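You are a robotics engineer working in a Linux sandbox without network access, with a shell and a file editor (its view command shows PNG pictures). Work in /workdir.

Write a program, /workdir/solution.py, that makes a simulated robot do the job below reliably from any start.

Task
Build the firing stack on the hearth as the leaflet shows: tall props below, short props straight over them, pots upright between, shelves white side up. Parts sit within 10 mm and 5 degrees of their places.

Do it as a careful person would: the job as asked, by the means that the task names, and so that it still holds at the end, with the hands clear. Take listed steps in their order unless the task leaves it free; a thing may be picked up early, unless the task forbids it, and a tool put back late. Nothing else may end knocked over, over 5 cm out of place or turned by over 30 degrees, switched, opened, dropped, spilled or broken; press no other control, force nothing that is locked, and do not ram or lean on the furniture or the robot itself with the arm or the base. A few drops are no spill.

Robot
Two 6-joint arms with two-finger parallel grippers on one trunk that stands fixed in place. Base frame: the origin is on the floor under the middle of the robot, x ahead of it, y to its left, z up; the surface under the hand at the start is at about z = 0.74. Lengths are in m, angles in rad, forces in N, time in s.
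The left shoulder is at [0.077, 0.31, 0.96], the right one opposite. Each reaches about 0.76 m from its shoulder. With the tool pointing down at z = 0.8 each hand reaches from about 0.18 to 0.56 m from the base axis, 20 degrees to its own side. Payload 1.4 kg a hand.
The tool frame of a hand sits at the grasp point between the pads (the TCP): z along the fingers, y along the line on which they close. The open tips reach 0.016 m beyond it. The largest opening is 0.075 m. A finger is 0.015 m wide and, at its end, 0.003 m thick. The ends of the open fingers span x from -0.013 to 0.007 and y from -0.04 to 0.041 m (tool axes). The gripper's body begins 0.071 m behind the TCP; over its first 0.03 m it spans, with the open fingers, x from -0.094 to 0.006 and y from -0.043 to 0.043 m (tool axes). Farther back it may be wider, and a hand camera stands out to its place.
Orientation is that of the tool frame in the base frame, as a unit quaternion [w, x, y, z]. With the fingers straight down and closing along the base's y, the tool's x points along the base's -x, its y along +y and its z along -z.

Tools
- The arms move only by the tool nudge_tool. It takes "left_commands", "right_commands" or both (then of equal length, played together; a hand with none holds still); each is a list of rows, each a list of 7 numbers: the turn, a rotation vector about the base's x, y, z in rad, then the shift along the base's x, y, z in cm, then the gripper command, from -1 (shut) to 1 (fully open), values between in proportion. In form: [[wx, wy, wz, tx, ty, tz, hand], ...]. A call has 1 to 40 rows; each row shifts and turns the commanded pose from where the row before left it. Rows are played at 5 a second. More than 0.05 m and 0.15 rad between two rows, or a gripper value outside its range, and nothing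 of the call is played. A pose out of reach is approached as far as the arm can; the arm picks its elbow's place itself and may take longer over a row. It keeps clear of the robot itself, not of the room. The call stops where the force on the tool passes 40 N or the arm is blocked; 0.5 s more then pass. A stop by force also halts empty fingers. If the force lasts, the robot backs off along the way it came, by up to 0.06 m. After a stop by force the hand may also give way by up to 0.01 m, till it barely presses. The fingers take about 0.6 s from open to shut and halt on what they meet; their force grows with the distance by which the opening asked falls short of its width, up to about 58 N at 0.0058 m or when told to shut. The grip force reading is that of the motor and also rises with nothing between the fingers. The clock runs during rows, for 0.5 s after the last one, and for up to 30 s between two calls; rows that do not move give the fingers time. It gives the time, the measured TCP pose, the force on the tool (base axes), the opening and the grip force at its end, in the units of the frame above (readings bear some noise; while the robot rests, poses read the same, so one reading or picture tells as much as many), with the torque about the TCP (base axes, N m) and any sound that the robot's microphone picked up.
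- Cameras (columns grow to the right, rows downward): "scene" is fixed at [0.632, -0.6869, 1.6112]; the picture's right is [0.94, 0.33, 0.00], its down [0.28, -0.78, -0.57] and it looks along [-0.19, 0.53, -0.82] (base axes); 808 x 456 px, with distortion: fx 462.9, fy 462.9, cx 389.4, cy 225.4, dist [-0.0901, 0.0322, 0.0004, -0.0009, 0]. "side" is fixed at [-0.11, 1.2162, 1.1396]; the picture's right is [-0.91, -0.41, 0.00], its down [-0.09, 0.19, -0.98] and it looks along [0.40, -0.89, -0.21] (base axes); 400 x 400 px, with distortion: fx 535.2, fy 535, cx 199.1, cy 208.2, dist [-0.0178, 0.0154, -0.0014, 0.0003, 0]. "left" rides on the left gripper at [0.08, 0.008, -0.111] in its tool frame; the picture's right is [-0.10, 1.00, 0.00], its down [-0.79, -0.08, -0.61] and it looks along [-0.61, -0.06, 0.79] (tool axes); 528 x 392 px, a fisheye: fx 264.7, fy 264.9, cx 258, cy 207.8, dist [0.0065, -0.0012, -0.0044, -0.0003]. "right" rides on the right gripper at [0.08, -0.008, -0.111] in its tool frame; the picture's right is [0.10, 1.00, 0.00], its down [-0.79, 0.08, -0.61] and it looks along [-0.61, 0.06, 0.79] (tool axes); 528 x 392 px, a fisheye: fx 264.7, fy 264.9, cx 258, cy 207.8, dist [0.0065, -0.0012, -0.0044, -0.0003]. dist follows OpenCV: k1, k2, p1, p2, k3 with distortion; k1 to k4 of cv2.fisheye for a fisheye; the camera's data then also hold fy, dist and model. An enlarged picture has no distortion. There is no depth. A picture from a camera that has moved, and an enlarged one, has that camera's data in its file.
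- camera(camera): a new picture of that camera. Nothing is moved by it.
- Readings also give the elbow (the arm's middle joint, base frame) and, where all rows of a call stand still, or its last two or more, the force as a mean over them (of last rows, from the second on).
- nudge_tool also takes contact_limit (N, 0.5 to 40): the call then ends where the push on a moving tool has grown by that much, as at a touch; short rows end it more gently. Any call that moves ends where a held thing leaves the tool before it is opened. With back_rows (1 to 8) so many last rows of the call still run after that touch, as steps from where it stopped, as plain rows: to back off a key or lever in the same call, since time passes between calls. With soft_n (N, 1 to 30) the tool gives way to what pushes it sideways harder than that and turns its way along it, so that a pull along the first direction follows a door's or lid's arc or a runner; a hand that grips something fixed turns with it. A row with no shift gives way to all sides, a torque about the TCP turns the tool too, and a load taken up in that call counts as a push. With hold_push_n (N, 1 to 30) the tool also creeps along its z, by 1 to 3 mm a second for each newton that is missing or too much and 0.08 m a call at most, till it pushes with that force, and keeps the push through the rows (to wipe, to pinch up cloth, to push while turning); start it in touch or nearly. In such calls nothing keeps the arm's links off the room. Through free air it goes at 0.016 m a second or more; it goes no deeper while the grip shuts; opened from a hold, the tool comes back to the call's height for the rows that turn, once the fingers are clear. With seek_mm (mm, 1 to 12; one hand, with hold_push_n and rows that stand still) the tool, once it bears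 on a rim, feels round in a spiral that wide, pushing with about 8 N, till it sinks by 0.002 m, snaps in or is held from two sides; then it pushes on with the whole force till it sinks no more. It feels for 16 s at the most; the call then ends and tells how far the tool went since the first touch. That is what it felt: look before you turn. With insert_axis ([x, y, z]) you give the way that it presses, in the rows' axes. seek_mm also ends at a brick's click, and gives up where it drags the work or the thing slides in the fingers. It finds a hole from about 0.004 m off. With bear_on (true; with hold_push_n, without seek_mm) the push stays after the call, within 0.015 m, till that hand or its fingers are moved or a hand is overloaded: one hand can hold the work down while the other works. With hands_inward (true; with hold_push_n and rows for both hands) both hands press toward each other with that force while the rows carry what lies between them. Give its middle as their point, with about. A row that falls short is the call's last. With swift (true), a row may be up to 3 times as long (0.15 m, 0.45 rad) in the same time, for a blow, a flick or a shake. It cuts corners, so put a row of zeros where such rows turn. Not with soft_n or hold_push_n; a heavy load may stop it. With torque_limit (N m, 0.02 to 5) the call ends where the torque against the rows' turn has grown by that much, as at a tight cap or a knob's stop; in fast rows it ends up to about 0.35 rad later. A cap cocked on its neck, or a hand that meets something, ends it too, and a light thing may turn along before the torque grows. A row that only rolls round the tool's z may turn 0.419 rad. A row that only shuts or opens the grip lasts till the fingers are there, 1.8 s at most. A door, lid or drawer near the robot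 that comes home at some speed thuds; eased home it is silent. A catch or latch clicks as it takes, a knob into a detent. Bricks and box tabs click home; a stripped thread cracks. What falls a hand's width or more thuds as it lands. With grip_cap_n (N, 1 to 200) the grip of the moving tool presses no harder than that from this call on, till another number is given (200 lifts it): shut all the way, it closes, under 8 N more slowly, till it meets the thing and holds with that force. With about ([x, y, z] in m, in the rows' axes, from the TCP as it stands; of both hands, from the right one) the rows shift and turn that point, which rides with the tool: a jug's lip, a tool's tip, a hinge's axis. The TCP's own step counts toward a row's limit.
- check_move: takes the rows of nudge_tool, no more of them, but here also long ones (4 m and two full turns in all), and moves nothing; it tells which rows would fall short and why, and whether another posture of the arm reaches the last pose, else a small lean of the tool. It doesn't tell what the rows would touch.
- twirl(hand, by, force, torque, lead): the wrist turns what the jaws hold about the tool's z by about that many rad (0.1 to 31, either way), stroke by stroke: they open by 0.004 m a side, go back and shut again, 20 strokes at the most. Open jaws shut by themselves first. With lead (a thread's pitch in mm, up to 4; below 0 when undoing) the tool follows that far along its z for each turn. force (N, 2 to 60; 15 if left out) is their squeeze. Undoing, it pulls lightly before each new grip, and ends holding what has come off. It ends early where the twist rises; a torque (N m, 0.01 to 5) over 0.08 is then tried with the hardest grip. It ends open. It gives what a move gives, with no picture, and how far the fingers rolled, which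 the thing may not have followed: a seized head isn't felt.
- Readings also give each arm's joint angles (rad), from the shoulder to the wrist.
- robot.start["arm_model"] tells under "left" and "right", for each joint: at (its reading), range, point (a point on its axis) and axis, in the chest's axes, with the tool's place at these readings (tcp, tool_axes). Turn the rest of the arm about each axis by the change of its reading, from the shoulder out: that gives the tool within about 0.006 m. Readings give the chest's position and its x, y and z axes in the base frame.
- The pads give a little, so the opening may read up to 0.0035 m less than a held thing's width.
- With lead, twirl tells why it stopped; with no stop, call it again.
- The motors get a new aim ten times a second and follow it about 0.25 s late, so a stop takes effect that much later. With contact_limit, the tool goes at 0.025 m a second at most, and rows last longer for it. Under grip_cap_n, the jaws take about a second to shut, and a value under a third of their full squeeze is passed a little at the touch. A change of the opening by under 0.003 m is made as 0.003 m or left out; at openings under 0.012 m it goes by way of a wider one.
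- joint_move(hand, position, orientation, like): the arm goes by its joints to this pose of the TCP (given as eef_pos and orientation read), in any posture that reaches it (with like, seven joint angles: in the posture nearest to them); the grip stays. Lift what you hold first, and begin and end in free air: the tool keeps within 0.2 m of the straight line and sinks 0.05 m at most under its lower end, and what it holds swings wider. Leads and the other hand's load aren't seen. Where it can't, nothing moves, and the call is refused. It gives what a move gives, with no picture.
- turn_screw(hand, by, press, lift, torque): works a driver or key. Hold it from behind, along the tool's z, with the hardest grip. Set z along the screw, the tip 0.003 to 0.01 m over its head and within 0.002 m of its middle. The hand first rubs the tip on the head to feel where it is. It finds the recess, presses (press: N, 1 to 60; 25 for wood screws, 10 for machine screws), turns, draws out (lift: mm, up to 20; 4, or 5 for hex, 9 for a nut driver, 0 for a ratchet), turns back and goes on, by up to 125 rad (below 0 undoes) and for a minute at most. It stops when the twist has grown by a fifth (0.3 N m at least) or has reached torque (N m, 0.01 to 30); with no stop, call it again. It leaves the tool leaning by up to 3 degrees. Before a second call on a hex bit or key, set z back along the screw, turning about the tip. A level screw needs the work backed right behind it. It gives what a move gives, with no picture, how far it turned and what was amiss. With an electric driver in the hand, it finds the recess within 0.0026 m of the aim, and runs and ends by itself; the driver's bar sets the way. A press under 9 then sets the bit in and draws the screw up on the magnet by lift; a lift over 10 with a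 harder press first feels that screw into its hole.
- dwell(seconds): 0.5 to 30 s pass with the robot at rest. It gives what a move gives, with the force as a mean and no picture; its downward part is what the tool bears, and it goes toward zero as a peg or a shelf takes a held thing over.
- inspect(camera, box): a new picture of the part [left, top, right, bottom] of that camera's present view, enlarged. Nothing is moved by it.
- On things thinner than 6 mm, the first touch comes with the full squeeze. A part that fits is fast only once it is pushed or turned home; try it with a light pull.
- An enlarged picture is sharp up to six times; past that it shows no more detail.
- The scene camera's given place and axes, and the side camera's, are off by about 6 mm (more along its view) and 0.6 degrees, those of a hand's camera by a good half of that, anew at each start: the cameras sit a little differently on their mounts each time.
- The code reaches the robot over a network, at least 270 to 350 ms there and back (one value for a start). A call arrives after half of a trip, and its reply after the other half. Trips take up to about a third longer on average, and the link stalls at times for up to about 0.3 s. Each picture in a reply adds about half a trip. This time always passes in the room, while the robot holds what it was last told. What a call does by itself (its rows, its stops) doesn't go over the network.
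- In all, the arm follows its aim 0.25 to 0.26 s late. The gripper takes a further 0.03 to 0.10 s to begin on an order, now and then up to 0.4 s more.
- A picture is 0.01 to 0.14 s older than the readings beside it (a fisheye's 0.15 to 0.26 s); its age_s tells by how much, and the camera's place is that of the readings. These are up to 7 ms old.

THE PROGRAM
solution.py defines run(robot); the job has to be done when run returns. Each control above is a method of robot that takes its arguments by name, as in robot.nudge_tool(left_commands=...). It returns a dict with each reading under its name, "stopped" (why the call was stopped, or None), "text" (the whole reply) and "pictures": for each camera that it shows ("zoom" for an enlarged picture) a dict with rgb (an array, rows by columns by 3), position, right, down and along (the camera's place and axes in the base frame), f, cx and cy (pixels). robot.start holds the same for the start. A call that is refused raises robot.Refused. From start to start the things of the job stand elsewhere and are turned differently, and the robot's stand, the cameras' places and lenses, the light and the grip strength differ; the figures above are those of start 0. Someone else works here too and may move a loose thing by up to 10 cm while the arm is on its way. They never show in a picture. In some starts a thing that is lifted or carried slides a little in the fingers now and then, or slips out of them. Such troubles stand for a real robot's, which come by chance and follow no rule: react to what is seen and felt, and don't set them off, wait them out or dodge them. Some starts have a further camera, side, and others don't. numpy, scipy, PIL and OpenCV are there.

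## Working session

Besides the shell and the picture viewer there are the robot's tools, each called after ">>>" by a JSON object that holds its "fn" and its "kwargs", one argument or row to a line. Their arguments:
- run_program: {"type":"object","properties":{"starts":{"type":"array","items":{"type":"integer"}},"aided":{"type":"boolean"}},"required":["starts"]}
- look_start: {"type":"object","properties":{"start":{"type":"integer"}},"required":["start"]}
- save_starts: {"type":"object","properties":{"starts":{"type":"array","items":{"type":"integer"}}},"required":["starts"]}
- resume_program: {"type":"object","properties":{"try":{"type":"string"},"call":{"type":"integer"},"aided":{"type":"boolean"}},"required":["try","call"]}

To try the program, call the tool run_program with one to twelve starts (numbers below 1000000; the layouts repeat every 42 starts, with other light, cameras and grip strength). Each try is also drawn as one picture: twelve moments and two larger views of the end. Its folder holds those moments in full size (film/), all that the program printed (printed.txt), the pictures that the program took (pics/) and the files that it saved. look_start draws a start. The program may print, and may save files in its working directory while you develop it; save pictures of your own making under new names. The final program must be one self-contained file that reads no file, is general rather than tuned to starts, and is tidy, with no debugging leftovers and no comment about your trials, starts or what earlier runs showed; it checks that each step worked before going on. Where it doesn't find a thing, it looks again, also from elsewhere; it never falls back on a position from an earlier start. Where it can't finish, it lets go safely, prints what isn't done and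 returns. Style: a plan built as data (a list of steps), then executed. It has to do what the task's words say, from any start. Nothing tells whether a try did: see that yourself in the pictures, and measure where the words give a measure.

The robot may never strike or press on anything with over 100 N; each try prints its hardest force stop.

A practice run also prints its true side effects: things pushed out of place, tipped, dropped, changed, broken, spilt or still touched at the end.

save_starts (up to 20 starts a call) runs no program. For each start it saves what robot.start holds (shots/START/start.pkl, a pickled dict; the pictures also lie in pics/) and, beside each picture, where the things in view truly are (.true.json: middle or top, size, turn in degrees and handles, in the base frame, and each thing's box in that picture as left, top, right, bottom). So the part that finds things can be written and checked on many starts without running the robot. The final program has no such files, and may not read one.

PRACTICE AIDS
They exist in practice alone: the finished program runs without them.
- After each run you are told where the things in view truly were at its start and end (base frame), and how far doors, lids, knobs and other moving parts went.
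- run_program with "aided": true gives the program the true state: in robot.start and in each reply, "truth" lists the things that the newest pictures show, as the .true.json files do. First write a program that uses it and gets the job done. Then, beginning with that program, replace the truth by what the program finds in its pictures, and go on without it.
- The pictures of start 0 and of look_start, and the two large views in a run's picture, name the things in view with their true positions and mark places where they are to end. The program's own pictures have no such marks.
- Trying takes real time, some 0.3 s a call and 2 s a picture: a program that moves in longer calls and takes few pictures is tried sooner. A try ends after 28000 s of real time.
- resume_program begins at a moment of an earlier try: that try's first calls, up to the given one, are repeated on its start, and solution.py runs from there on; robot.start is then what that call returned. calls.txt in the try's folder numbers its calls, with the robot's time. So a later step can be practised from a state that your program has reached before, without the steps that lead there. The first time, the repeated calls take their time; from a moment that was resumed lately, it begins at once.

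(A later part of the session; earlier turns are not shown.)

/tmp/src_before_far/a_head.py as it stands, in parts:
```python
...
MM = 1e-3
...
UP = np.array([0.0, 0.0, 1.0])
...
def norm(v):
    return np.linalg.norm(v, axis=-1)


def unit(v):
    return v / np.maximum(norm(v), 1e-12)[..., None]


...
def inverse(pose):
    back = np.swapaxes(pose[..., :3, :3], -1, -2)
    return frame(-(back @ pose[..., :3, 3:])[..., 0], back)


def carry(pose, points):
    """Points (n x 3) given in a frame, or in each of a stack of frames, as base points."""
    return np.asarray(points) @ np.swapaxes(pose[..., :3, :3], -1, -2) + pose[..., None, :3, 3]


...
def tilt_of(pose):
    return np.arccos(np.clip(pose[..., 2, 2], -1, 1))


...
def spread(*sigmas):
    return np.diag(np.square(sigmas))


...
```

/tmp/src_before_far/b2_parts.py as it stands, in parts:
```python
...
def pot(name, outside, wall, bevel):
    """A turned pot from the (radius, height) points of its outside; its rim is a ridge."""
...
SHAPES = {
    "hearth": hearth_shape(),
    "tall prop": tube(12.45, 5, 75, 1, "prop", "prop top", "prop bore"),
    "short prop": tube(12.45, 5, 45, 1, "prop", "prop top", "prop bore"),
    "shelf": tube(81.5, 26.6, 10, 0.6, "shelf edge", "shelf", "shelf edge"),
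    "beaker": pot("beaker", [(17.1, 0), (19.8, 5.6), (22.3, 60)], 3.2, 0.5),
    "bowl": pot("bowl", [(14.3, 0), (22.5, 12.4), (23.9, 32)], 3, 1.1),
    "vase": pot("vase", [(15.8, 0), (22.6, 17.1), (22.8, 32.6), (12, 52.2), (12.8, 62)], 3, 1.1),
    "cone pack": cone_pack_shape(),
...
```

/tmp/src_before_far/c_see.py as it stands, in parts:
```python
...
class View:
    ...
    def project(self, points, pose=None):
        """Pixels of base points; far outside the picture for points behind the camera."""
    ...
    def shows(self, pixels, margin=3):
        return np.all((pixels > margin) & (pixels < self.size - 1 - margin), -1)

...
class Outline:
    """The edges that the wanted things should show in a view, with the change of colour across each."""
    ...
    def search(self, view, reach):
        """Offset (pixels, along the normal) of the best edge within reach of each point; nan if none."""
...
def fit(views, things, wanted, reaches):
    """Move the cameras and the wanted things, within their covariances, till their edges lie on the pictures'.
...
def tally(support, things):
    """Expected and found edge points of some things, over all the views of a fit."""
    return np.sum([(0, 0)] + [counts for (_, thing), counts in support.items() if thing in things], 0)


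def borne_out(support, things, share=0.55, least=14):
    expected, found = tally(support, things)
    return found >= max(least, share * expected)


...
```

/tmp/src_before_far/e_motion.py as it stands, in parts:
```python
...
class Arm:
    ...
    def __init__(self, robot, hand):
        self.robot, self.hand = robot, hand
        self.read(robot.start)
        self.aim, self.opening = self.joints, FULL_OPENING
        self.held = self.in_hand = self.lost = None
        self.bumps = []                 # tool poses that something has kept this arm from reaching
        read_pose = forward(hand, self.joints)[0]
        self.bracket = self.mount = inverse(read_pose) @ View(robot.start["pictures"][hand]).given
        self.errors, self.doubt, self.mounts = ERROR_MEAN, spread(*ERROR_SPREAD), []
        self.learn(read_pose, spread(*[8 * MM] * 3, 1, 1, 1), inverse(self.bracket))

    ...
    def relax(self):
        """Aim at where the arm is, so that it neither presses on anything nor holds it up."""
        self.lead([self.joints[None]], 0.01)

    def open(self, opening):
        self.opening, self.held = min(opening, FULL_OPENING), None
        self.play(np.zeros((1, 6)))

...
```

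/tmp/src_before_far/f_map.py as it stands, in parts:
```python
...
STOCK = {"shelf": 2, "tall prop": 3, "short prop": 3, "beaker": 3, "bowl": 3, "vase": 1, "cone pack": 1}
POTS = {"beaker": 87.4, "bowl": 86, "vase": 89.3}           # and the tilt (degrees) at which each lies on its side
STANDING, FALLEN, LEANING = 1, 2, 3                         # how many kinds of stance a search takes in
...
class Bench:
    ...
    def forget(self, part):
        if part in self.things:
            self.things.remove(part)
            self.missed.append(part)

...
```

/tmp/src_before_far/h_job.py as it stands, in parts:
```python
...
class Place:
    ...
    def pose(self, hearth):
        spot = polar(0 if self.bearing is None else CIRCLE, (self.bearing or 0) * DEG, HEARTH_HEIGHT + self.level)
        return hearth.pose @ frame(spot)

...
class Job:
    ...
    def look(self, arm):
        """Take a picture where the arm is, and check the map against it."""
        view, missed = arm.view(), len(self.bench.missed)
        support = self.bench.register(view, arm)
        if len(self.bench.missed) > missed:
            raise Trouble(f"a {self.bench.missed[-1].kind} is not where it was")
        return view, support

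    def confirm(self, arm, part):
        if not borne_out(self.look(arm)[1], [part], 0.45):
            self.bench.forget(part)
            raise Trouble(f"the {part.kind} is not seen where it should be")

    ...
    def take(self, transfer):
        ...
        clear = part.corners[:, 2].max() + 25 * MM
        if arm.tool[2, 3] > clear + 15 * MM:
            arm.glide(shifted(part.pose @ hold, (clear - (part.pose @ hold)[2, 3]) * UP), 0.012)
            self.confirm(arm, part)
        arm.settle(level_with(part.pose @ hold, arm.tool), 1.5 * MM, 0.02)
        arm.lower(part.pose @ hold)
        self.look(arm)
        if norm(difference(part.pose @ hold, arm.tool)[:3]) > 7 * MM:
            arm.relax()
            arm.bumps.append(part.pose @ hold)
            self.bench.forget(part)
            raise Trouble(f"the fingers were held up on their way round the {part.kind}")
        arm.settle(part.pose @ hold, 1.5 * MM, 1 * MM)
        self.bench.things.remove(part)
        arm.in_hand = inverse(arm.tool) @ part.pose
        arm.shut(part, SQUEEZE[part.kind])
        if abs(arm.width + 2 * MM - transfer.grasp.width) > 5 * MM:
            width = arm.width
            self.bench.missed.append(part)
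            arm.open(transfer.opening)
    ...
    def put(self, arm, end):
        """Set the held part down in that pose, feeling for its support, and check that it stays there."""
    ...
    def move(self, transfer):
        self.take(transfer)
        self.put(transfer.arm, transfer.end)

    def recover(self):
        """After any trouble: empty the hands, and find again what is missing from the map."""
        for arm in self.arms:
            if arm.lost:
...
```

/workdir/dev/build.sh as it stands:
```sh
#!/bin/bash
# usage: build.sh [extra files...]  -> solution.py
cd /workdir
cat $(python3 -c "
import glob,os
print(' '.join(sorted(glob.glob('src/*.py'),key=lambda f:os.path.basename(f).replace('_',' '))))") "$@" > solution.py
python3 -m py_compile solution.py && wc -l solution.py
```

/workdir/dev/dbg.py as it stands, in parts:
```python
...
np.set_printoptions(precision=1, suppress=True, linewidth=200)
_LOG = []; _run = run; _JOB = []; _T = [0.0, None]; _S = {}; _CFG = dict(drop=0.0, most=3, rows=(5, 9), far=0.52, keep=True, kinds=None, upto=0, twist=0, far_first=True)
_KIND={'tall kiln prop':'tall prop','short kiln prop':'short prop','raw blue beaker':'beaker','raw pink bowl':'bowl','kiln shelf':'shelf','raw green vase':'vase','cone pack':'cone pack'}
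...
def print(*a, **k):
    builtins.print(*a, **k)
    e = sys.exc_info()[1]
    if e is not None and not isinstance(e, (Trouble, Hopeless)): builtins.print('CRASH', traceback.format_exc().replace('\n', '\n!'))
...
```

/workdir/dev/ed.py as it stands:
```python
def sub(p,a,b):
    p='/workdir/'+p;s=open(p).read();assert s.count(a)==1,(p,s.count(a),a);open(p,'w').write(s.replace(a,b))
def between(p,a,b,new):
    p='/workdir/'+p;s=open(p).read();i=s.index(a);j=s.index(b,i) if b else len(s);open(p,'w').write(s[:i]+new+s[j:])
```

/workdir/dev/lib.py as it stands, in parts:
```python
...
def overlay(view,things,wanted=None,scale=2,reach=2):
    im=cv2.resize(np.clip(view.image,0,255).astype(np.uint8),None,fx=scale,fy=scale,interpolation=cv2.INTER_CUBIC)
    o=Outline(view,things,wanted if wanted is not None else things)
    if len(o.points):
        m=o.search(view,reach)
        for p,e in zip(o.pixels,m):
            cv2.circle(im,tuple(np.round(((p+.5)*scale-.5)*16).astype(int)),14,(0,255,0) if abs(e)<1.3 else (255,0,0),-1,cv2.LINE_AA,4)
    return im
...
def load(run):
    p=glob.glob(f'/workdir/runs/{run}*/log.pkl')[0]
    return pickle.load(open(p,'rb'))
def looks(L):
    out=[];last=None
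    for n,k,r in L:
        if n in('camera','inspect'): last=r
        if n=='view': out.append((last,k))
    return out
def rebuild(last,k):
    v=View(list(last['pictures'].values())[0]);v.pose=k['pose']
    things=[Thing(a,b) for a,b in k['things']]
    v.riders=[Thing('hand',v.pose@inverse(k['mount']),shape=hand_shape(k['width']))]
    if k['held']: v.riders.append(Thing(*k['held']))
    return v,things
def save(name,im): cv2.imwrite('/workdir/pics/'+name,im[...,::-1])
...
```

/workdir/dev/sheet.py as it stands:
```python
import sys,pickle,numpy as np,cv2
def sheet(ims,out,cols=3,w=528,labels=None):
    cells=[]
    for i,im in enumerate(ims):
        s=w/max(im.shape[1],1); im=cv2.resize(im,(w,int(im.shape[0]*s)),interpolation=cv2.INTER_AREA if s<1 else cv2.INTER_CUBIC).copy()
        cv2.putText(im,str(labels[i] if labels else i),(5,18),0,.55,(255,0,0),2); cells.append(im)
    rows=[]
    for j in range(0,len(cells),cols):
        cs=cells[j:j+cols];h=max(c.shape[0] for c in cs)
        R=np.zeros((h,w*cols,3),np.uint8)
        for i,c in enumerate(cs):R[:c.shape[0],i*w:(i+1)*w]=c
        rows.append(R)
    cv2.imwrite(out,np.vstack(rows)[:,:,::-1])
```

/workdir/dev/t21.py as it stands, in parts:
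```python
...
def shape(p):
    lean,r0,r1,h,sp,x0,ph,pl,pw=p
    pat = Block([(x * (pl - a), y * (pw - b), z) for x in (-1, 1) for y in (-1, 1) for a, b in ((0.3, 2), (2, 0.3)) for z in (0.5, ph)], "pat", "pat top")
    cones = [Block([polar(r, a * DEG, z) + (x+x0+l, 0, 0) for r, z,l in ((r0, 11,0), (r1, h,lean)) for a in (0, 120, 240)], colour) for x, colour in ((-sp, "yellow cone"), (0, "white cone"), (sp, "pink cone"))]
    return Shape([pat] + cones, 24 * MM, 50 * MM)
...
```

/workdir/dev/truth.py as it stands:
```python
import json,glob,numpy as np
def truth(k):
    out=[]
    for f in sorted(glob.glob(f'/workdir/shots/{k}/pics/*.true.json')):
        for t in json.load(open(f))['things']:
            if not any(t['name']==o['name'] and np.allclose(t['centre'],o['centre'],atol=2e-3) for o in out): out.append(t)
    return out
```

```bash
cd /workdir && grep -h -B1 "^FORGET" runs/01[5-9]_*/log.txt runs/02[0-5]_*/log.txt | grep -v "^--" | cut -c1-200 | grep -A1 look | grep -v "^--" | paste - - | sed -e 's/corr \[[^]]*\]//' | cut -c1-200 | tail -50; grep -h -A1 "^FORGET" runs/01[5-9]_*/log.txt runs/02[0-5]_*/log.txt | grep -v "^--" | paste - - | grep look | sed -e 's/corr \[[^]]*\]//' | cut -c1-200 | tail -50
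```

```text
   look94 l [1108  813]  LOW ('short prop', (83, 29))	FORGET short prop [522.  151.5 773.4] err[  62.   141.2 -113.6] tilt 90.0/0
   look107 l [90 38]  	FORGET short prop [687.2  50.7 772.9] err[ 147.1   89.5 -114.1] tilt 33.4/0
   look124 r [870 721]  LOW ('short prop', (47, 12))	FORGET short prop [458.9   7.8 885.7] err[-1.2 -2.4 -1.3] tilt 31.8/0
   look39 r [936 781]  LOW ('beaker', (69, 27))	FORGET beaker [ 507.2 -199.7  761.3] err[-0.6 -0.8  0.3] tilt 85.3/86
   look111 l [0 0]  	FORGET bowl [545.7 411.3 756. ] err[-96.6 -11.5   0. ] tilt 0.0/0
   look93 l [0 0]  	FORGET bowl [531.8 429.7 756. ] err[ 70.3 -47.9   0. ] tilt 0.0/0
   look41 r [0 0]  	FORGET beaker [ 649.6 -517.4  770. ] err[ -8.3 -47.6   0. ] tilt 0.0/0
   look118 r [0 0]  	FORGET vase [ 698.6 -277.5  771. ] err[-31.   69.1   0. ] tilt 0.0/0
   look93 l [0 0]  	FORGET bowl [401.3 435.3 756. ] err[21.2 87.6  0. ] tilt 0.0/0
FORGET short prop [397.6  85.2 762.5] err[15.2 27.9  9.5] tilt 0.0/90	   look15 l [1349 1124]  LOW ('short prop', (70, 5))
FORGET short prop [540.6 -38.5 887.5] err[ 80.5 -48.8   0.5] tilt 0.0/0	   look116 r [822 633]  LOW ('beaker', (25, 6)) ('short prop', (57, 3))
FORGET short prop [ 477.  -199.2  758.3] err[  17.9 -113.5 -128.7] tilt 55.7/0	   look120 r [286 189]  LOW ('short prop', (75, 6))
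FORGET short prop [460.2  10.1 887.5] err[ 1.1 95.8  0.5] tilt 0.0/0	   look131 r [506 281]  LOW ('short prop', (105, 0))
   look150 r [585 321]  LOW ('shelf', (146, 13)) ('short prop', (77, 12))	FORGET tall prop [540.9 -37.7 817.5] err[-0.2 -0.   0.5] tilt 0.0/0
   look151 r [874 453]  LOW ('tall prop', (50, 0)) ('tall prop', (50, 1)) ('tall prop', (75, 18)) ('beaker', (76, 4)) ('beaker', (90, 33))	FORGET short prop [306.7 160.9 762.5] err[31.3 55.6  0.5] til
   look18 l [1146  950]  LOW ('short prop', (84, 0))	FORGET beaker [ 350.5 -239.5  770. ] err[ -8.5 -55.4   0. ] tilt 0.0/0
   look30 l [701 376]  LOW ('beaker', (178, 0))	FORGET beaker [ 735.8 -233.6  761.6] err[-2.3  1.5  1.6] tilt 86.9/87
   look82 l [1075  796]  LOW ('beaker', (113, 5))	FORGET tall prop [ 301.9 -119.8  777.5] err[  31.4 -109.8    0.5] tilt 0.0/0
   look6 r [1218 1000]  LOW ('tall prop', (71, 4))	FORGET short prop [388.8 365.6 752.4] err[1.2 4.5 0.5] tilt 90.0/90
   look28 l [556 375]  LOW ('short prop', (99, 14))	FORGET beaker [ 437.1 -489.3  770. ] err[-49.5  47.7  -0. ] tilt 0.0/0
   look70 r [347 146]  LOW ('beaker', (184, 7))	FORGET short prop [ 334.9 -120.   762.5] err[ -9.6 -65.    0.5] tilt 0.0/0
   look119 r [623 414]  LOW ('short prop', (98, 0))	FORGET beaker [ 356.6 -229.   760.4] err[ 56.7 -26.8   0.4] tilt 87.9/88
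   look7 l [566 480]  LOW ('tall prop', (42, 2))	FORGET beaker [ 507.2 -199.7  761.3] err[-0.6 -0.8  0.3] tilt 85.3/86
   look36 r [260 144]  LOW ('vase', (114, 0))	FORGET beaker [ 520.4 -379.   770. ] err[ 72.6 -38.1   0. ] tilt 0.0/0
   look48 r [597 356]  LOW ('beaker', (138, 0))	FORGET beaker [305.1 -16.8 770. ] err[ 1.4 51.   0. ] tilt 0.0/0
   look36 l [1048  713]  LOW ('beaker', (143, 4))	FORGET short prop [353.1 139.6 762.5] err[-29.5 -81.3   0.5] tilt 0.0/0
   look77 l [716 494]  LOW ('short prop', (99, 0))	FORGET bowl [531.8 429.7 756. ] err[ 70.3 -47.9   0. ] tilt 0.0/0
   look18 r [742 516]  LOW ('cone pack', (99, 1))	FORGET beaker [ 649.6 -517.4  770. ] err[ -8.3 -47.6   0. ] tilt 0.0/0
```

```bash
cd /workdir && grep -B1 "confirm vase" runs/02[3-6]_*/log.txt | grep -v "^--" | paste - - | sed -E 's/runs\/(.*)\/log.txt-   (look[0-9]+).*confirm vase \[ *([0-9]+) +([0-9]+)\].*/\1 \2 \3 \4/' | awk '{printf "%s %s %d %d %.2f\n",$1,$2,$3,$4,$4/$3}' | sort -k5 -n | head -12
```

```text
026_start63 look122 123 58 0.47
025_start54 look118 139 67 0.48
023_start25 look117 139 69 0.50
024_start37 look117 136 68 0.50
025_start44 look117 137 69 0.50
023_start31 look117 135 69 0.51
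025_start43 look118 130 66 0.51
023_start31 look113 134 71 0.53
024_start38 look127 137 77 0.56
025_start43 look119 138 78 0.57
024_start35 look117 144 84 0.58
025_start45 look125 107 62 0.58
```

```bash
cd /workdir/dev && cat > ovz.py <<'E'
from lib import *
ims=[]
kind=sys.argv[1]
for a in sys.argv[2:]:
    run,i=a.split(':');s,L=load(run);K=looks(L)
    v,things=rebuild(*K[int(i)])
    t=min([t for t in things if t.kind==kind],key=lambda t:norm(t.middle-v.riders[0].position))
    im=overlay(v,things,[t],scale=3)
    raw=cv2.resize(np.clip(v.image,0,255).astype(np.uint8),None,fx=3,fy=3,interpolation=cv2.INTER_CUBIC)
    c=(v.project([t.middle])[0]*3).astype(int); c=np.clip(c,190,np.array(im.shape[1::-1])-190)
    ims.append(np.vstack([x[c[1]-190:c[1]+190,c[0]-150:c[0]+150] for x in (raw,im)]))
    del s,L,K
save('ov.png',np.hstack(ims))
E
python3 ovz.py vase 025_start54:118 023_start25:117 024_start37:117 025_start44:117
```

```text
(no output)
```

View /workdir/pics/ov.png

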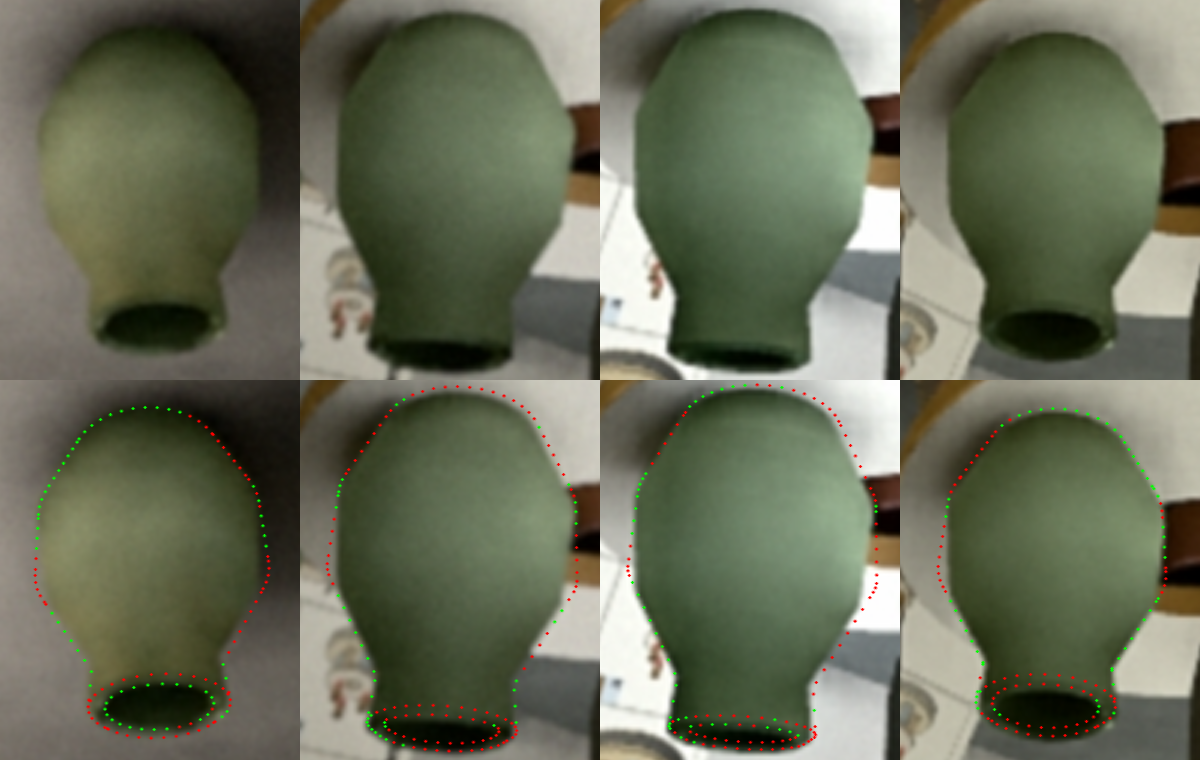

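```bash
cd /workdir/dev && cat > t60.py <<'E'
from lib import *
import gc
out={}
for f in sorted(glob.glob('/workdir/runs/02[3-6]_*/log.pkl')):
    s,L=pickle.load(open(f,'rb'));K=looks(L)
    for i,(last,k) in enumerate(K):
        if 'zoom' in last['pictures']: continue
        eye=k['pose'][:3,3]
        for kind,p in k['things']:
            if kind in('vase','bowl','beaker') and norm(p[:3,3]-eye)<0.17 and tilt_of(p)<1e-3 and not k['held']:
                pic=list(last['pictures'].values())[0]
                if kind!='vase' and np.random.rand()>0.12: continue
                out.setdefault(kind,[]).append(({'pictures':{'x':pic}},k,p))
    del s,L,K; gc.collect()
print({k:len(v) for k,v in out.items()})
pickle.dump(out,open('/tmp/close.pkl','wb'))
E
python3 t60.py; cat > t61.py <<'E'
from lib import *
D=pickle.load(open('/tmp/close.pkl','rb'))
kind=sys.argv[1]
def run(shape,N=200,show=True):
    SHAPES[kind]=shape
    rows=[];shares=[]
    for last,k,p in D[kind][:N]:
        v,things=rebuild(last,k)
        t=min([t for t in things if t.kind==kind],key=lambda t:norm(t.position-p[:3,3]))
        if not v.shows(v.project([t.middle]),30)[0]: continue
        t.cov=spread(2*MM,2*MM,0.3*MM,0,0,0)
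        e,f=tally(fit([v],things,[t],[6,3,2])[0],[t])
        if e<60: continue
        shares.append(f/e)
        o=Outline(v,things,[t]);m=o.search(v,4)
        loc=carry(inverse(t.pose),o.points);rad=unit(loc*[1,1,0])@t.pose[:3,:3].T
        dr=np.sum((v.project(o.points+1e-5*rad)-o.pixels)*o.normals,1)/1e-5*MM
        dz=np.sum((v.project(o.points+1e-5*UP)-o.pixels)*o.normals,1)/1e-5*MM
        rows.append(np.c_[loc[:,2]/MM,norm(loc[:,:2])/MM,m,dr,dz])
    R=np.vstack(rows)
    print('share',len(shares),np.percentile(shares,[0,5,25,50]).round(2))
    if show:
        keys=np.round(R[:,0]/3)*3
        for z in np.unique(keys):
            a=R[(keys==z)&(np.abs(R[:,3])>1.2)&(R[:,0]<SHAPES[kind].height/MM-1.5)]
            if len(a)>10: print(f'z{z:.0f} r{a[:,1].mean():.1f} n{len(a)} found{np.isfinite(a[:,2]).mean():.2f} dr',np.nanpercentile(a[:,2]/a[:,3],[25,50,75]).round(2))
        top=R[R[:,0]>=SHAPES[kind].height/MM-1.5]
        for r in np.unique(top[:,1].round(1)):
            a=top[top[:,1].round(1)==r]
            if len(a)>30:
                g=a[np.isfinite(a[:,2])];x=np.linalg.lstsq(g[:,3:5],g[:,2],rcond=None)[0]
                print(f'top r{r} z{a[:,0].mean():.1f} n{len(a)} found{len(g)/len(a):.2f} good{np.mean(np.abs(a[:,2])<1.3):.2f} dr,dz',x.round(2))
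if __name__=='__main__': run(SHAPES[kind])
E
python3 t61.py vase; python3 t61.py bowl; python3 t61.py beaker
```

```text
{'vase': 111, 'beaker': 20, 'bowl': 28}
share 51 [0.39 0.42 0.49 0.62]
z0 r15.9 n467 found0.99 dr [-0.12  0.04  0.3 ]
z3 r17.2 n85 found0.92 dr [0.09 0.68 1.27]
z6 r18.3 n125 found0.90 dr [0.18 0.97 1.41]
z9 r19.4 n87 found0.86 dr [0.02 0.79 1.23]
z12 r20.6 n127 found0.85 dr [-0.02  0.37  1.17]
z15 r21.9 n132 found0.95 dr [-0.06  0.42  1.05]
z18 r22.6 n489 found0.95 dr [-0.01  0.27  0.67]
z21 r22.6 n108 found0.88 dr [-0.24  0.05  0.3 ]
z24 r22.7 n170 found0.92 dr [-0.59 -0.33 -0.01]
z27 r22.7 n110 found0.95 dr [-0.95 -0.73 -0.37]
z30 r22.8 n179 found0.95 dr [-1.49 -1.27 -0.92]
z33 r22.7 n527 found0.83 dr [-1.65 -1.26 -0.93]
z36 r20.9 n118 found0.91 dr [-0.75 -0.46 -0.09]
z39 r19.3 n159 found0.94 dr [-0.75 -0.45 -0.03]
z42 r17.6 n110 found0.93 dr [-0.74 -0.51 -0.1 ]
z45 r16.1 n140 found0.96 dr [-0.82 -0.51 -0.14]
z48 r14.3 n153 found0.97 dr [-0.79 -0.55 -0.16]
z51 r12.6 n92 found0.98 dr [-0.65 -0.27 -0.05]
z54 r12.2 n137 found1.00 dr [-0.25 -0.07  0.02]
z57 r12.5 n107 found0.98 dr [-0.17 -0.05  0.05]
z60 r12.7 n100 found0.90 dr [-0.17 -0.06  0.03]
top r9.8 z60.9 n715 found0.92 good0.70 dr,dz [-0.    0.24]
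top r11.3 z62.0 n919 found0.79 good0.61 dr,dz [0.09 0.02]
top r12.0 z61.4 n57 found0.82 good0.58 dr,dz [ 537.58 -394.06]
top r12.1 z61.4 n37 found0.95 good0.65 dr,dz [ 5710.96 -4187.45]
top r12.8 z60.9 n1224 found0.73 good0.54 dr,dz [0.1  0.14]
share 17 [0.34 0.35 0.5  0.59]
z-0 r14.5 n160 found0.99 dr [0.23 0.51 0.83]
z3 r16.7 n34 found0.97 dr [0.41 1.06 1.37]
z6 r18.4 n38 found1.00 dr [0.73 1.33 1.68]
z9 r20.1 n34 found1.00 dr [0.55 1.06 1.51]
z12 r22.4 n200 found0.99 dr [-0.26  0.05  0.52]
z15 r22.7 n64 found1.00 dr [-0.46 -0.22 -0.  ]
z18 r22.9 n34 found1.00 dr [-0.64 -0.23 -0.04]
z21 r23.1 n38 found1.00 dr [-0.63 -0.18 -0.03]
z24 r23.4 n60 found0.98 dr [-0.44 -0.14  0.11]
z27 r23.6 n38 found0.97 dr [-0.54 -0.22 -0.02]
z30 r23.8 n34 found0.74 dr [-0.54 -0.19 -0.06]
top r20.9 z30.9 n788 found0.98 good0.44 dr,dz [0.71 0.62]
top r22.4 z32.0 n581 found0.51 good0.45 dr,dz [-0.41 -0.23]
top r23.9 z30.9 n757 found0.82 good0.72 dr,dz [-0.03  0.09]
share 8 [0.63 0.65 0.7  0.74]
z-0 r17.2 n89 found1.00 dr [-0.11  0.02  0.25]
z3 r19.1 n14 found1.00 dr [0.12 0.21 0.77]
z6 r19.8 n76 found0.79 dr [-0.02  0.11  0.4 ]
z9 r20.0 n16 found1.00 dr [0.01 0.19 0.47]
z12 r20.1 n27 found1.00 dr [-0.02  0.1   0.34]
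z15 r20.2 n18 found0.89 dr [-0.06  0.16  0.26]
z18 r20.4 n18 found0.94 dr [-0.08  0.01  0.16]
z21 r20.5 n25 found1.00 dr [-0.17 -0.02  0.13]
z24 r20.7 n18 found1.00 dr [-0.17 -0.05  0.24]
z27 r20.8 n20 found1.00 dr [-0.08  0.01  0.06]
z30 r20.9 n23 found1.00 dr [-0.07  0.06  0.12]
z33 r21.1 n18 found1.00 dr [-0.05  0.04  0.12]
z36 r21.2 n20 found1.00 dr [-0.09 -0.01  0.03]
z39 r21.4 n25 found1.00 dr [-0.12 -0.04  0.05]
z42 r21.5 n18 found1.00 dr [-0.1  -0.06  0.03]
z45 r21.6 n18 found0.94 dr [-0.14 -0.02  0.04]
z48 r21.8 n23 found0.96 dr [-0.12 -0.01  0.13]
z51 r21.9 n19 found0.89 dr [-0.09 -0.02  0.07]
z54 r22.0 n15 found0.93 dr [-0.13 -0.06  0.03]
z57 r22.2 n27 found0.96 dr [-0.29 -0.09  0.01]
top r19.1 z59.5 n276 found0.99 good0.67 dr,dz [0.31 0.28]
top r20.7 z60.0 n135 found0.96 good0.74 dr,dz [-0.37  0.11]
top r22.3 z59.5 n340 found0.66 good0.51 dr,dz [-0.06  0.22]
```

```bash
cd /workdir/dev && cat > t62.py <<'E'
from t61 import *
if kind=='vase':
    run(pot("vase", [(15.9, 0), (19.4, 5.6), (23.0, 18), (21.5, 33), (11.7, 51.5), (12.7, 62)], 3, 1.1))
    run(pot("vase", [(15.9, 0), (19.4, 5.6), (23.0, 18), (21.5, 33), (11.7, 51.5), (12.7, 62)], 3, 0.7),show=False)
else:
    run(pot("bowl", [(14.8, 0), (19.7, 5.8), (22.4, 12.4), (23.7, 32)], 3, 1.1))
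    run(pot("bowl", [(14.8, 0), (19.7, 5.8), (22.4, 12.4), (23.7, 32)], 2.6, 0.6),show=False)
    run(pot("bowl", [(14.8, 0), (19.7, 5.8), (22.4, 12.4), (23.7, 32)], 3, 0.6),show=False)
    run(pot("bowl", [(14.8, 0), (19.7, 5.8), (22.4, 12.4), (23.7, 32)], 2.4, 0.4),show=False)
E
python3 t62.py vase; python3 t62.py bowl
```

```text
share 51 [0.41 0.55 0.62 0.72]
z0 r16.1 n378 found0.99 dr [-0.17  0.02  0.26]
z3 r18.5 n80 found0.95 dr [-0.52  0.08  0.48]
z6 r19.5 n352 found0.92 dr [-0.82 -0.18  0.13]
z9 r20.4 n95 found0.94 dr [-0.7  -0.02  0.39]
z12 r21.2 n106 found0.92 dr [-0.53  0.18  0.54]
z15 r22.0 n101 found0.93 dr [-0.35  0.15  0.56]
z18 r22.9 n563 found0.94 dr [-0.24 -0.    0.33]
z21 r22.7 n110 found0.90 dr [-0.32 -0.12  0.15]
z24 r22.4 n145 found0.90 dr [-0.33 -0.19  0.14]
z27 r22.1 n112 found0.89 dr [-0.45 -0.23 -0.02]
z30 r21.8 n111 found0.90 dr [-0.48 -0.28 -0.06]
z33 r21.4 n513 found0.86 dr [-0.5  -0.22  0.14]
z36 r19.7 n115 found0.87 dr [0.23 0.48 0.82]
z39 r18.4 n118 found0.87 dr [0.15 0.36 0.64]
z42 r16.6 n179 found0.93 dr [0.08 0.26 0.6 ]
z45 r14.9 n117 found0.93 dr [-0.02  0.13  0.42]
z48 r13.6 n100 found0.93 dr [-0.08  0.14  0.49]
z51 r12.3 n87 found0.98 dr [-0.08  0.13  0.46]
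z54 r12.0 n169 found1.00 dr [0.01 0.1  0.25]
z57 r12.3 n105 found0.98 dr [-0.    0.08  0.18]
z60 r12.6 n103 found0.88 dr [-0.05  0.02  0.11]
top r9.7 z60.9 n698 found0.93 good0.71 dr,dz [0.06 0.23]
top r11.2 z62.0 n907 found0.78 good0.62 dr,dz [ 0.16 -0.04]
top r11.9 z61.4 n44 found0.93 good0.66 dr,dz [ 179.9  -131.75]
top r12.0 z61.4 n50 found0.84 good0.62 dr,dz [ 2067.78 -1516.09]
top r12.7 z60.9 n1217 found0.74 good0.55 dr,dz [0.14 0.15]
share 51 [0.43 0.55 0.64 0.71]
share 17 [0.35 0.37 0.58 0.62]
z0 r15.1 n123 found1.00 dr [-0.24 -0.06  0.22]
z3 r18.5 n32 found1.00 dr [-0.4  -0.21  0.16]
z6 r19.8 n177 found1.00 dr [-0.55 -0.2   0.14]
z9 r21.1 n12 found1.00 dr [-0.11  0.19  0.32]
z12 r22.2 n133 found1.00 dr [-0.31 -0.06  0.27]
z15 r22.6 n66 found1.00 dr [-0.38 -0.13  0.01]
z18 r22.8 n34 found1.00 dr [-0.43 -0.1  -0.01]
z21 r23.0 n36 found1.00 dr [-0.29 -0.08  0.05]
z24 r23.2 n62 found0.98 dr [-0.25 -0.13  0.17]
z27 r23.4 n36 found0.97 dr [-0.22 -0.08  0.06]
z30 r23.6 n34 found0.76 dr [-0.31 -0.02  0.11]
top r20.7 z30.9 n781 found0.98 good0.42 dr,dz [0.89 0.65]
top r22.2 z32.0 n574 found0.51 good0.45 dr,dz [-0.23 -0.22]
top r23.7 z30.9 n752 found0.83 good0.72 dr,dz [0.17 0.13]
share 17 [0.31 0.48 0.62 0.68]
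share 17 [0.26 0.46 0.57 0.6 ]
share 17 [0.31 0.52 0.66 0.73]
```

```bash
cd /workdir && cp -r src /tmp/src_before_027 && python3 - <<'E'
import sys; sys.path.insert(0,'dev')
from ed import sub
sub('src/b2_parts.py','pot("bowl", [(14.3, 0), (22.5, 12.4), (23.9, 32)], 3, 1.1)','pot("bowl", [(14.8, 0), (19.6, 5.8), (22.4, 12.4), (23.7, 32)], 2.5, 0.5)')
sub('src/b2_parts.py','pot("vase", [(15.8, 0), (22.6, 17.1), (22.8, 32.6), (12, 52.2), (12.8, 62)], 3, 1.1)','pot("vase", [(15.9, 0), (19.3, 5.6), (23, 18), (21.2, 34), (11.8, 51.5), (12.8, 62)], 3, 0.8)')
sub('src/h_job.py','if not borne_out(self.look(arm)[1], [part], 0.45):','if not borne_out(self.look(arm)[1], [part], 0.35):')
sub('src/h_job.py','''            arm.relax()
            arm.bumps.append(part.pose @ hold)
            self.bench.forget(part)
''','''            arm.relax()
            self.bench.forget(part)
''')
sub('src/h_job.py','''        self.take(transfer)
        self.put(''','''        try:
            self.take(transfer)
        except Trouble:
            transfer.arm.bumps.append(transfer.part.pose @ transfer.hold)
            raise
        self.put(''')
sub('src/e_motion.py','# tool poses that something has kept this arm from reaching','# tool poses at which this arm has failed, and which it then shuns')
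E
cd dev; python3 t61.py vase | head -1; python3 t61.py bowl | head -1; python3 - <<'E'
from lib import *
# resting tilt of each pot on its side, from the hull of its profile
for k in POTS:
    c=SHAPES[k].corners; h=SHAPES[k].height
    t=np.arange(60,110,0.1); 
    z=[(Rotation.from_euler('Y',a,degrees=True).apply(np.vstack([c,[0,0,0.42*h]]))[:,2]) for a in t]
    m=np.array([zz[-1]-zz[:-1].min() for zz in z])
    loc=[t[i] for i in range(1,len(t)-1) if m[i]<m[i-1] and m[i]<=m[i+1]]
    print(k,POTS[k],np.round(loc,1))
E
grep -h "vase.*tilt [0-9.]*/[1-9]" ../runs/0*/log.txt | cut -c1-160 | head
```

```text
share 51 [0.45 0.56 0.65 0.72]
share 17 [0.31 0.52 0.64 0.72]
beaker 87.4 [87.3]
bowl 86 []
vase 89.3 [96.4]
```

```bash
cd /workdir && grep -H "vase" runs/0*/log.txt | grep -E "tilt [0-9.]+/([1-9][0-9]+)" | cut -c1-200 | head; ls runs | tr '\n' ' ' | cut -c1-3000; ls runs/026_start62; grep -l "FORCED DROP" runs/*/log.txt | wc -l; grep -B12 "FORCED DROP" runs/*/log.txt | grep TAKE | awk '{print $2,$3}' | sort | uniq -c
```

```text
003_start0 004_start0 005_start0 006_start0 007_start0 008_start0 008_start10 008_start9 009_start0 010_start0 011_start0 012_start1 012_start2 012_start5 013_start0 013_start3 013_start4 013_start6 013_start7 013_start8 014_start7 014_start8 015_start7 015_start8 016_start11 016_start12 016_start13 016_start14 017_start15 017_start16 017_start17 017_start18 018_start36 018_start53 018_start78 019_start19 019_start20 019_start21 019_start22 019_start23 019_start24 020_start20 020_start25 020_start26 020_start27 020_start28 021_start11 021_start17 021_start22 021_start25 021_start3 021_start36 022_start11 022_start25 022_start3 022_start36 023_start25 023_start29 023_start30 023_start31 023_start32 024_start33 024_start34 024_start35 024_start37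 024_start38 024_start39 025_start42 025_start43 025_start44 025_start45 025_start46 025_start47 025_start48 025_start49 025_start50 025_start51 025_start52 025_start54 026_start52 026_start62 026_start63 
calls.txt
film
film.png
log.pkl
log.txt
pics
printed.txt
solution.py
13
```

```bash
cd /workdir && python3 - <<'E'
import sys; sys.path.insert(0,'dev')
from ed import sub
sub('src/f_map.py','"vase": 89.3}           # and','"vase": 96}             # and')
sub('dev/dbg.py','dict(drop=0.0, most=3, rows=(5, 9), far=0.52, keep=True, kinds=None, upto=0, twist=0, far_first=True)',"dict(drop=1.0, most=1, rows=(5, 9), far=0.0, keep=True, kinds=['vase'], upto=0, twist=0, far_first=False)")
E
dev/build.sh dev/dbg.py; df -h /workdir | tail -1; du -sh runs
```

```text
2046 solution.py
/dev/vda        252G   11G   71G  13% /
8.6G	runs
```

>>> {"fn": "run_program", "kwargs": {
  "starts": [55,56,57,58],
  "aided": true
}}

```text
start 55: the program ran to its end; ended at 3758 s after 1009 calls; force stops 0; side effects: none; picture: runs/027_start55/film.png
truly, at the start (base frame, m): tall kiln prop middle [0.31, 0.089, 0.777], turned 57.0 degrees; raw blue beaker middle [0.301, -0.326, 0.77], turned 175.0 degrees; tall kiln prop middle [0.32, 0.257, 0.777], turned 167.0 degrees; raw blue beaker middle [0.345, -0.159, 0.77], turned 7.0 degrees; tall kiln prop middle [0.292, 0.374, 0.777], turned -93.0 degrees; raw blue beaker middle [0.522, -0.442, 0.77], turned -46.0 degrees; kiln shelf middle [0.448, 0.244, 0.759], turned -95.0 degrees; short kiln prop middle [0.278, 0.192, 0.762], turned -134.0 degrees; raw pink bowl middle [0.372, 0.414, 0.756], turned -64.0 degrees; short kiln prop middle [0.345, -0.032, 0.762], turned -37.0 degrees; raw pink bowl middle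 [0.455, 0.413, 0.756], turned -146.0 degrees; short kiln prop middle [0.28, 0.018, 0.762], turned -22.0 degrees; raw pink bowl middle [0.664, -0.28, 0.756], turned 0.0 degrees; kiln shelf middle [0.499, -0.146, 0.759], turned -67.0 degrees; raw green vase middle [0.445, -0.302, 0.771], turned -159.0 degrees; cone pack middle [0.588, 0.245, 0.765], turned 26.0 degrees
truly, at the end (base frame, m): tall kiln prop middle [0.493, 0.05, 0.817], turned 56.0 degrees; raw blue beaker middle [0.466, 0.002, 0.81], turned -106.0 degrees; tall kiln prop middle [0.412, 0.097, 0.817], turned 146.0 degrees; raw blue beaker middle [0.468, 0.098, 0.81], turned 37.0 degrees; tall kiln prop middle [0.412, 0.003, 0.817], turned 175.0 degrees; raw blue beaker middle [0.384, 0.049, 0.81], turned 63.0 degrees; kiln shelf middle [0.439, 0.05, 0.86], turned -115.0 degrees; short kiln prop middle [0.411, 0.097, 0.887], turned -114.0 degrees; raw pink bowl middle [0.384, 0.051, 0.881], turned -165.0 degrees; short kiln prop middle [0.494, 0.048, 0.887], turned -37.0 degrees; raw pink bowl middle [0.464, 0.096, 0.881], turned 163.0 degrees; short kiln prop middle [0.412, 0.004, 0.887], turned -3.0 degrees; raw pink bowl middle [0.467, 0.003, 0.881], turned 20.0 degrees; kiln shelf middle [0.438, 0.05, 0.915], turned -48.0 degrees; raw green vase middle [0.441, -0.004, 0.951], turned 144.0 degrees; cone pack middle [0.439, 0.104, 0.945], turned 0.0 degrees
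END calls 1009 pics 351 filled 16 cpu 2483

start 56: the program ran to its end; ended at 3128 s after 817 calls; force stops 0; side effects: none; picture: runs/027_start56/film.png
truly, at the start (base frame, m): tall kiln prop middle [0.413, 0.107, 0.777], turned -88.0 degrees; raw blue beaker middle [0.411, 0.039, 0.77], turned -129.0 degrees; tall kiln prop middle [0.462, 0.249, 0.777], turned -96.0 degrees; raw blue beaker middle [0.4, -0.362, 0.77], turned -104.0 degrees; tall kiln prop middle [0.455, 0.311, 0.777], turned 33.0 degrees; raw blue beaker middle [0.435, -0.475, 0.77], turned -87.0 degrees; kiln shelf middle [0.601, 0.18, 0.759], turned -65.0 degrees; short kiln prop middle [0.38, 0.18, 0.762], turned -117.0 degrees; raw pink bowl middle [0.373, 0.474, 0.756], turned 179.0 degrees; short kiln prop middle [0.396, -0.082, 0.762], turned 137.0 degrees; raw pink bowl middle [0.657, 0.38, 0.756], turned 27.0 degrees; short kiln prop middle [0.403, -0.133, 0.762], turned 129.0 degrees; raw pink bowl middle [0.671, -0.47, 0.756], turned -104.0 degrees; kiln shelf middle [0.57, -0.23, 0.759], turned -107.0 degrees; raw green vase middle [0.521, -0.405, 0.771], turned -134.0 degrees; cone pack middle [0.49, 0.422, 0.765], turned -32.0 degrees
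truly, at the end (base frame, m): tall kiln prop middle [0.513, -0.048, 0.817], turned -129.0 degrees; raw blue beaker middle [0.567, 0.046, 0.81], turned -130.0 degrees; tall kiln prop middle [0.512, 0.047, 0.817], turned -116.0 degrees; tall kiln prop middle [0.593, 0.0, 0.817], turned 3.0 degrees; raw blue beaker middle [0.567, -0.047, 0.81], turned -38.0 degrees; kiln shelf middle [0.537, -0.001, 0.915], turned -65.0 degrees; short kiln prop middle [0.512, 0.046, 0.887], turned -129.0 degrees; raw pink bowl middle [0.566, 0.045, 0.881], turned 135.0 degrees; short kiln prop middle [0.597, 0.0, 0.887], turned 156.0 degrees; raw pink bowl middle [0.486, 0.0, 0.881], turned 15.0 degrees; short kiln prop middle [0.514, -0.046, 0.887], turned 130.0 degrees; raw pink bowl middle [0.571, -0.044, 0.881], turned -103.0 degrees; kiln shelf middle [0.539, 0.002, 0.86], turned -87.0 degrees; raw green vase middle [0.481, -0.355, 0.76], turned -130.0 degrees; cone pack middle [0.541, 0.053, 0.945], turned 1.0 degrees
END calls 817 pics 292 filled 15 cpu 2156

start 57: the program ran to its end; ended at 1107 s after 584 calls; force stops 0; side effects: none; picture: runs/027_start57/film.png
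truly, at the start (base frame, m): tall kiln prop middle [0.295, 0.158, 0.777], turned -126.0 degrees; raw blue beaker middle [0.258, -0.207, 0.77], turned -94.0 degrees; tall kiln prop middle [0.294, 0.268, 0.777], turned -82.0 degrees; raw blue beaker middle [0.585, -0.244, 0.77], turned -99.0 degrees; tall kiln prop middle [0.234, 0.284, 0.777], turned -118.0 degrees; raw blue beaker middle [0.345, -0.323, 0.77], turned -52.0 degrees; kiln shelf middle [0.423, 0.311, 0.759], turned -81.0 degrees; short kiln prop middle [0.242, 0.09, 0.762], turned -57.0 degrees; raw pink bowl middle [0.349, 0.564, 0.756], turned 45.0 degrees; short kiln prop middle [0.235, 0.032, 0.762], turned 143.0 degrees; raw pink bowl middle [0.529, 0.459, 0.756], turned 10.0 degrees; short kiln prop middle [0.258, -0.082, 0.762], turned -83.0 degrees; raw pink bowl middle [0.532, -0.318, 0.756], turned -142.0 degrees; kiln shelf middle [0.39, -0.162, 0.759], turned -97.0 degrees; raw green vase middle [0.393, -0.467, 0.771], turned -175.0 degrees; cone pack middle [0.38, 0.474, 0.765], turned -23.0 degrees
truly, at the end (base frame, m): tall kiln prop middle [0.444, 0.05, 0.817], turned -107.0 degrees; raw blue beaker middle [0.333, 0.049, 0.81], turned -14.0 degrees; tall kiln prop middle [0.363, 0.097, 0.817], turned -72.0 degrees; raw blue beaker middle [0.419, 0.094, 0.81], turned -121.0 degrees; tall kiln prop middle [0.362, 0.003, 0.817], turned -129.0 degrees; raw blue beaker middle [0.416, 0.004, 0.81], turned -12.0 degrees; kiln shelf middle [0.389, 0.05, 0.86], turned -122.0 degrees; short kiln prop middle [0.362, 0.002, 0.887], turned -77.0 degrees; raw pink bowl middle [0.337, 0.052, 0.881], turned -76.0 degrees; short kiln prop middle [0.364, 0.099, 0.887], turned -177.0 degrees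; raw pink bowl middle [0.415, 0.097, 0.881], turned -31.0 degrees; short kiln prop middle [0.444, 0.051, 0.887], turned -43.0 degrees; raw pink bowl middle [0.415, 0.002, 0.881], turned -113.0 degrees; kiln shelf middle [0.389, 0.05, 0.915], turned -78.0 degrees; raw green vase middle [0.388, -0.005, 0.951], turned -107.0 degrees; cone pack middle [0.39, 0.103, 0.945], turned 0.0 degrees
END calls 584 pics 162 filled 16 cpu 119

start 58: the program ran to its end; ended at 1165 s after 603 calls; force stops 0; side effects: none; picture: runs/027_start58/film.png
truly, at the start (base frame, m): tall kiln prop middle [0.376, -0.014, 0.777], turned 165.0 degrees; raw blue beaker middle [0.605, -0.51, 0.77], turned 99.0 degrees; tall kiln prop middle [0.476, 0.192, 0.777], turned -113.0 degrees; raw blue beaker middle [0.513, -0.485, 0.77], turned 157.0 degrees; tall kiln prop middle [0.423, 0.211, 0.777], turned -108.0 degrees; raw blue beaker middle [0.383, -0.302, 0.77], turned -178.0 degrees; kiln shelf middle [0.604, 0.195, 0.759], turned -84.0 degrees; short kiln prop middle [0.403, 0.101, 0.762], turned -124.0 degrees; raw pink bowl middle [0.443, 0.281, 0.756], turned -96.0 degrees; short kiln prop middle [0.38, -0.069, 0.762], turned -99.0 degrees; raw pink bowl middle [0.574, 0.367, 0.756], turned -98.0 degrees; short kiln prop middle [0.402, -0.137, 0.762], turned 28.0 degrees; raw pink bowl middle [0.675, -0.362, 0.756], turned -170.0 degrees; kiln shelf middle [0.547, -0.285, 0.759], turned -87.0 degrees; raw green vase middle [0.49, -0.576, 0.771], turned 141.0 degrees; cone pack middle [0.441, 0.036, 0.765], turned -43.0 degrees
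truly, at the end (base frame, m): tall kiln prop middle [0.513, -0.098, 0.817], turned 115.0 degrees; raw blue beaker middle [0.568, -0.002, 0.81], turned 130.0 degrees; tall kiln prop middle [0.512, -0.004, 0.817], turned -134.0 degrees; raw blue beaker middle [0.568, -0.097, 0.81], turned -162.0 degrees; raw blue beaker middle [0.485, -0.05, 0.81], turned -88.0 degrees; kiln shelf middle [0.539, -0.051, 0.915], turned -104.0 degrees; short kiln prop middle [0.512, -0.004, 0.887], turned -125.0 degrees; raw pink bowl middle [0.567, -0.005, 0.881], turned -116.0 degrees; short kiln prop middle [0.593, -0.052, 0.887], turned -109.0 degrees; raw pink bowl middle [0.485, -0.052, 0.881], turned -105.0 degrees; short kiln prop middle [0.513, -0.098, 0.887], turned 17.0 degrees; raw pink bowl middle [0.566, -0.098, 0.881], turned -141.0 degrees; kiln shelf middle [0.54, -0.05, 0.86], turned -62.0 degrees; raw green vase middle [0.541, -0.103, 0.951], turned -159.0 degrees; cone pack middle [0.541, 0.003, 0.945], turned 0.0 degrees
END calls 603 pics 170 filled 16 cpu 129
```

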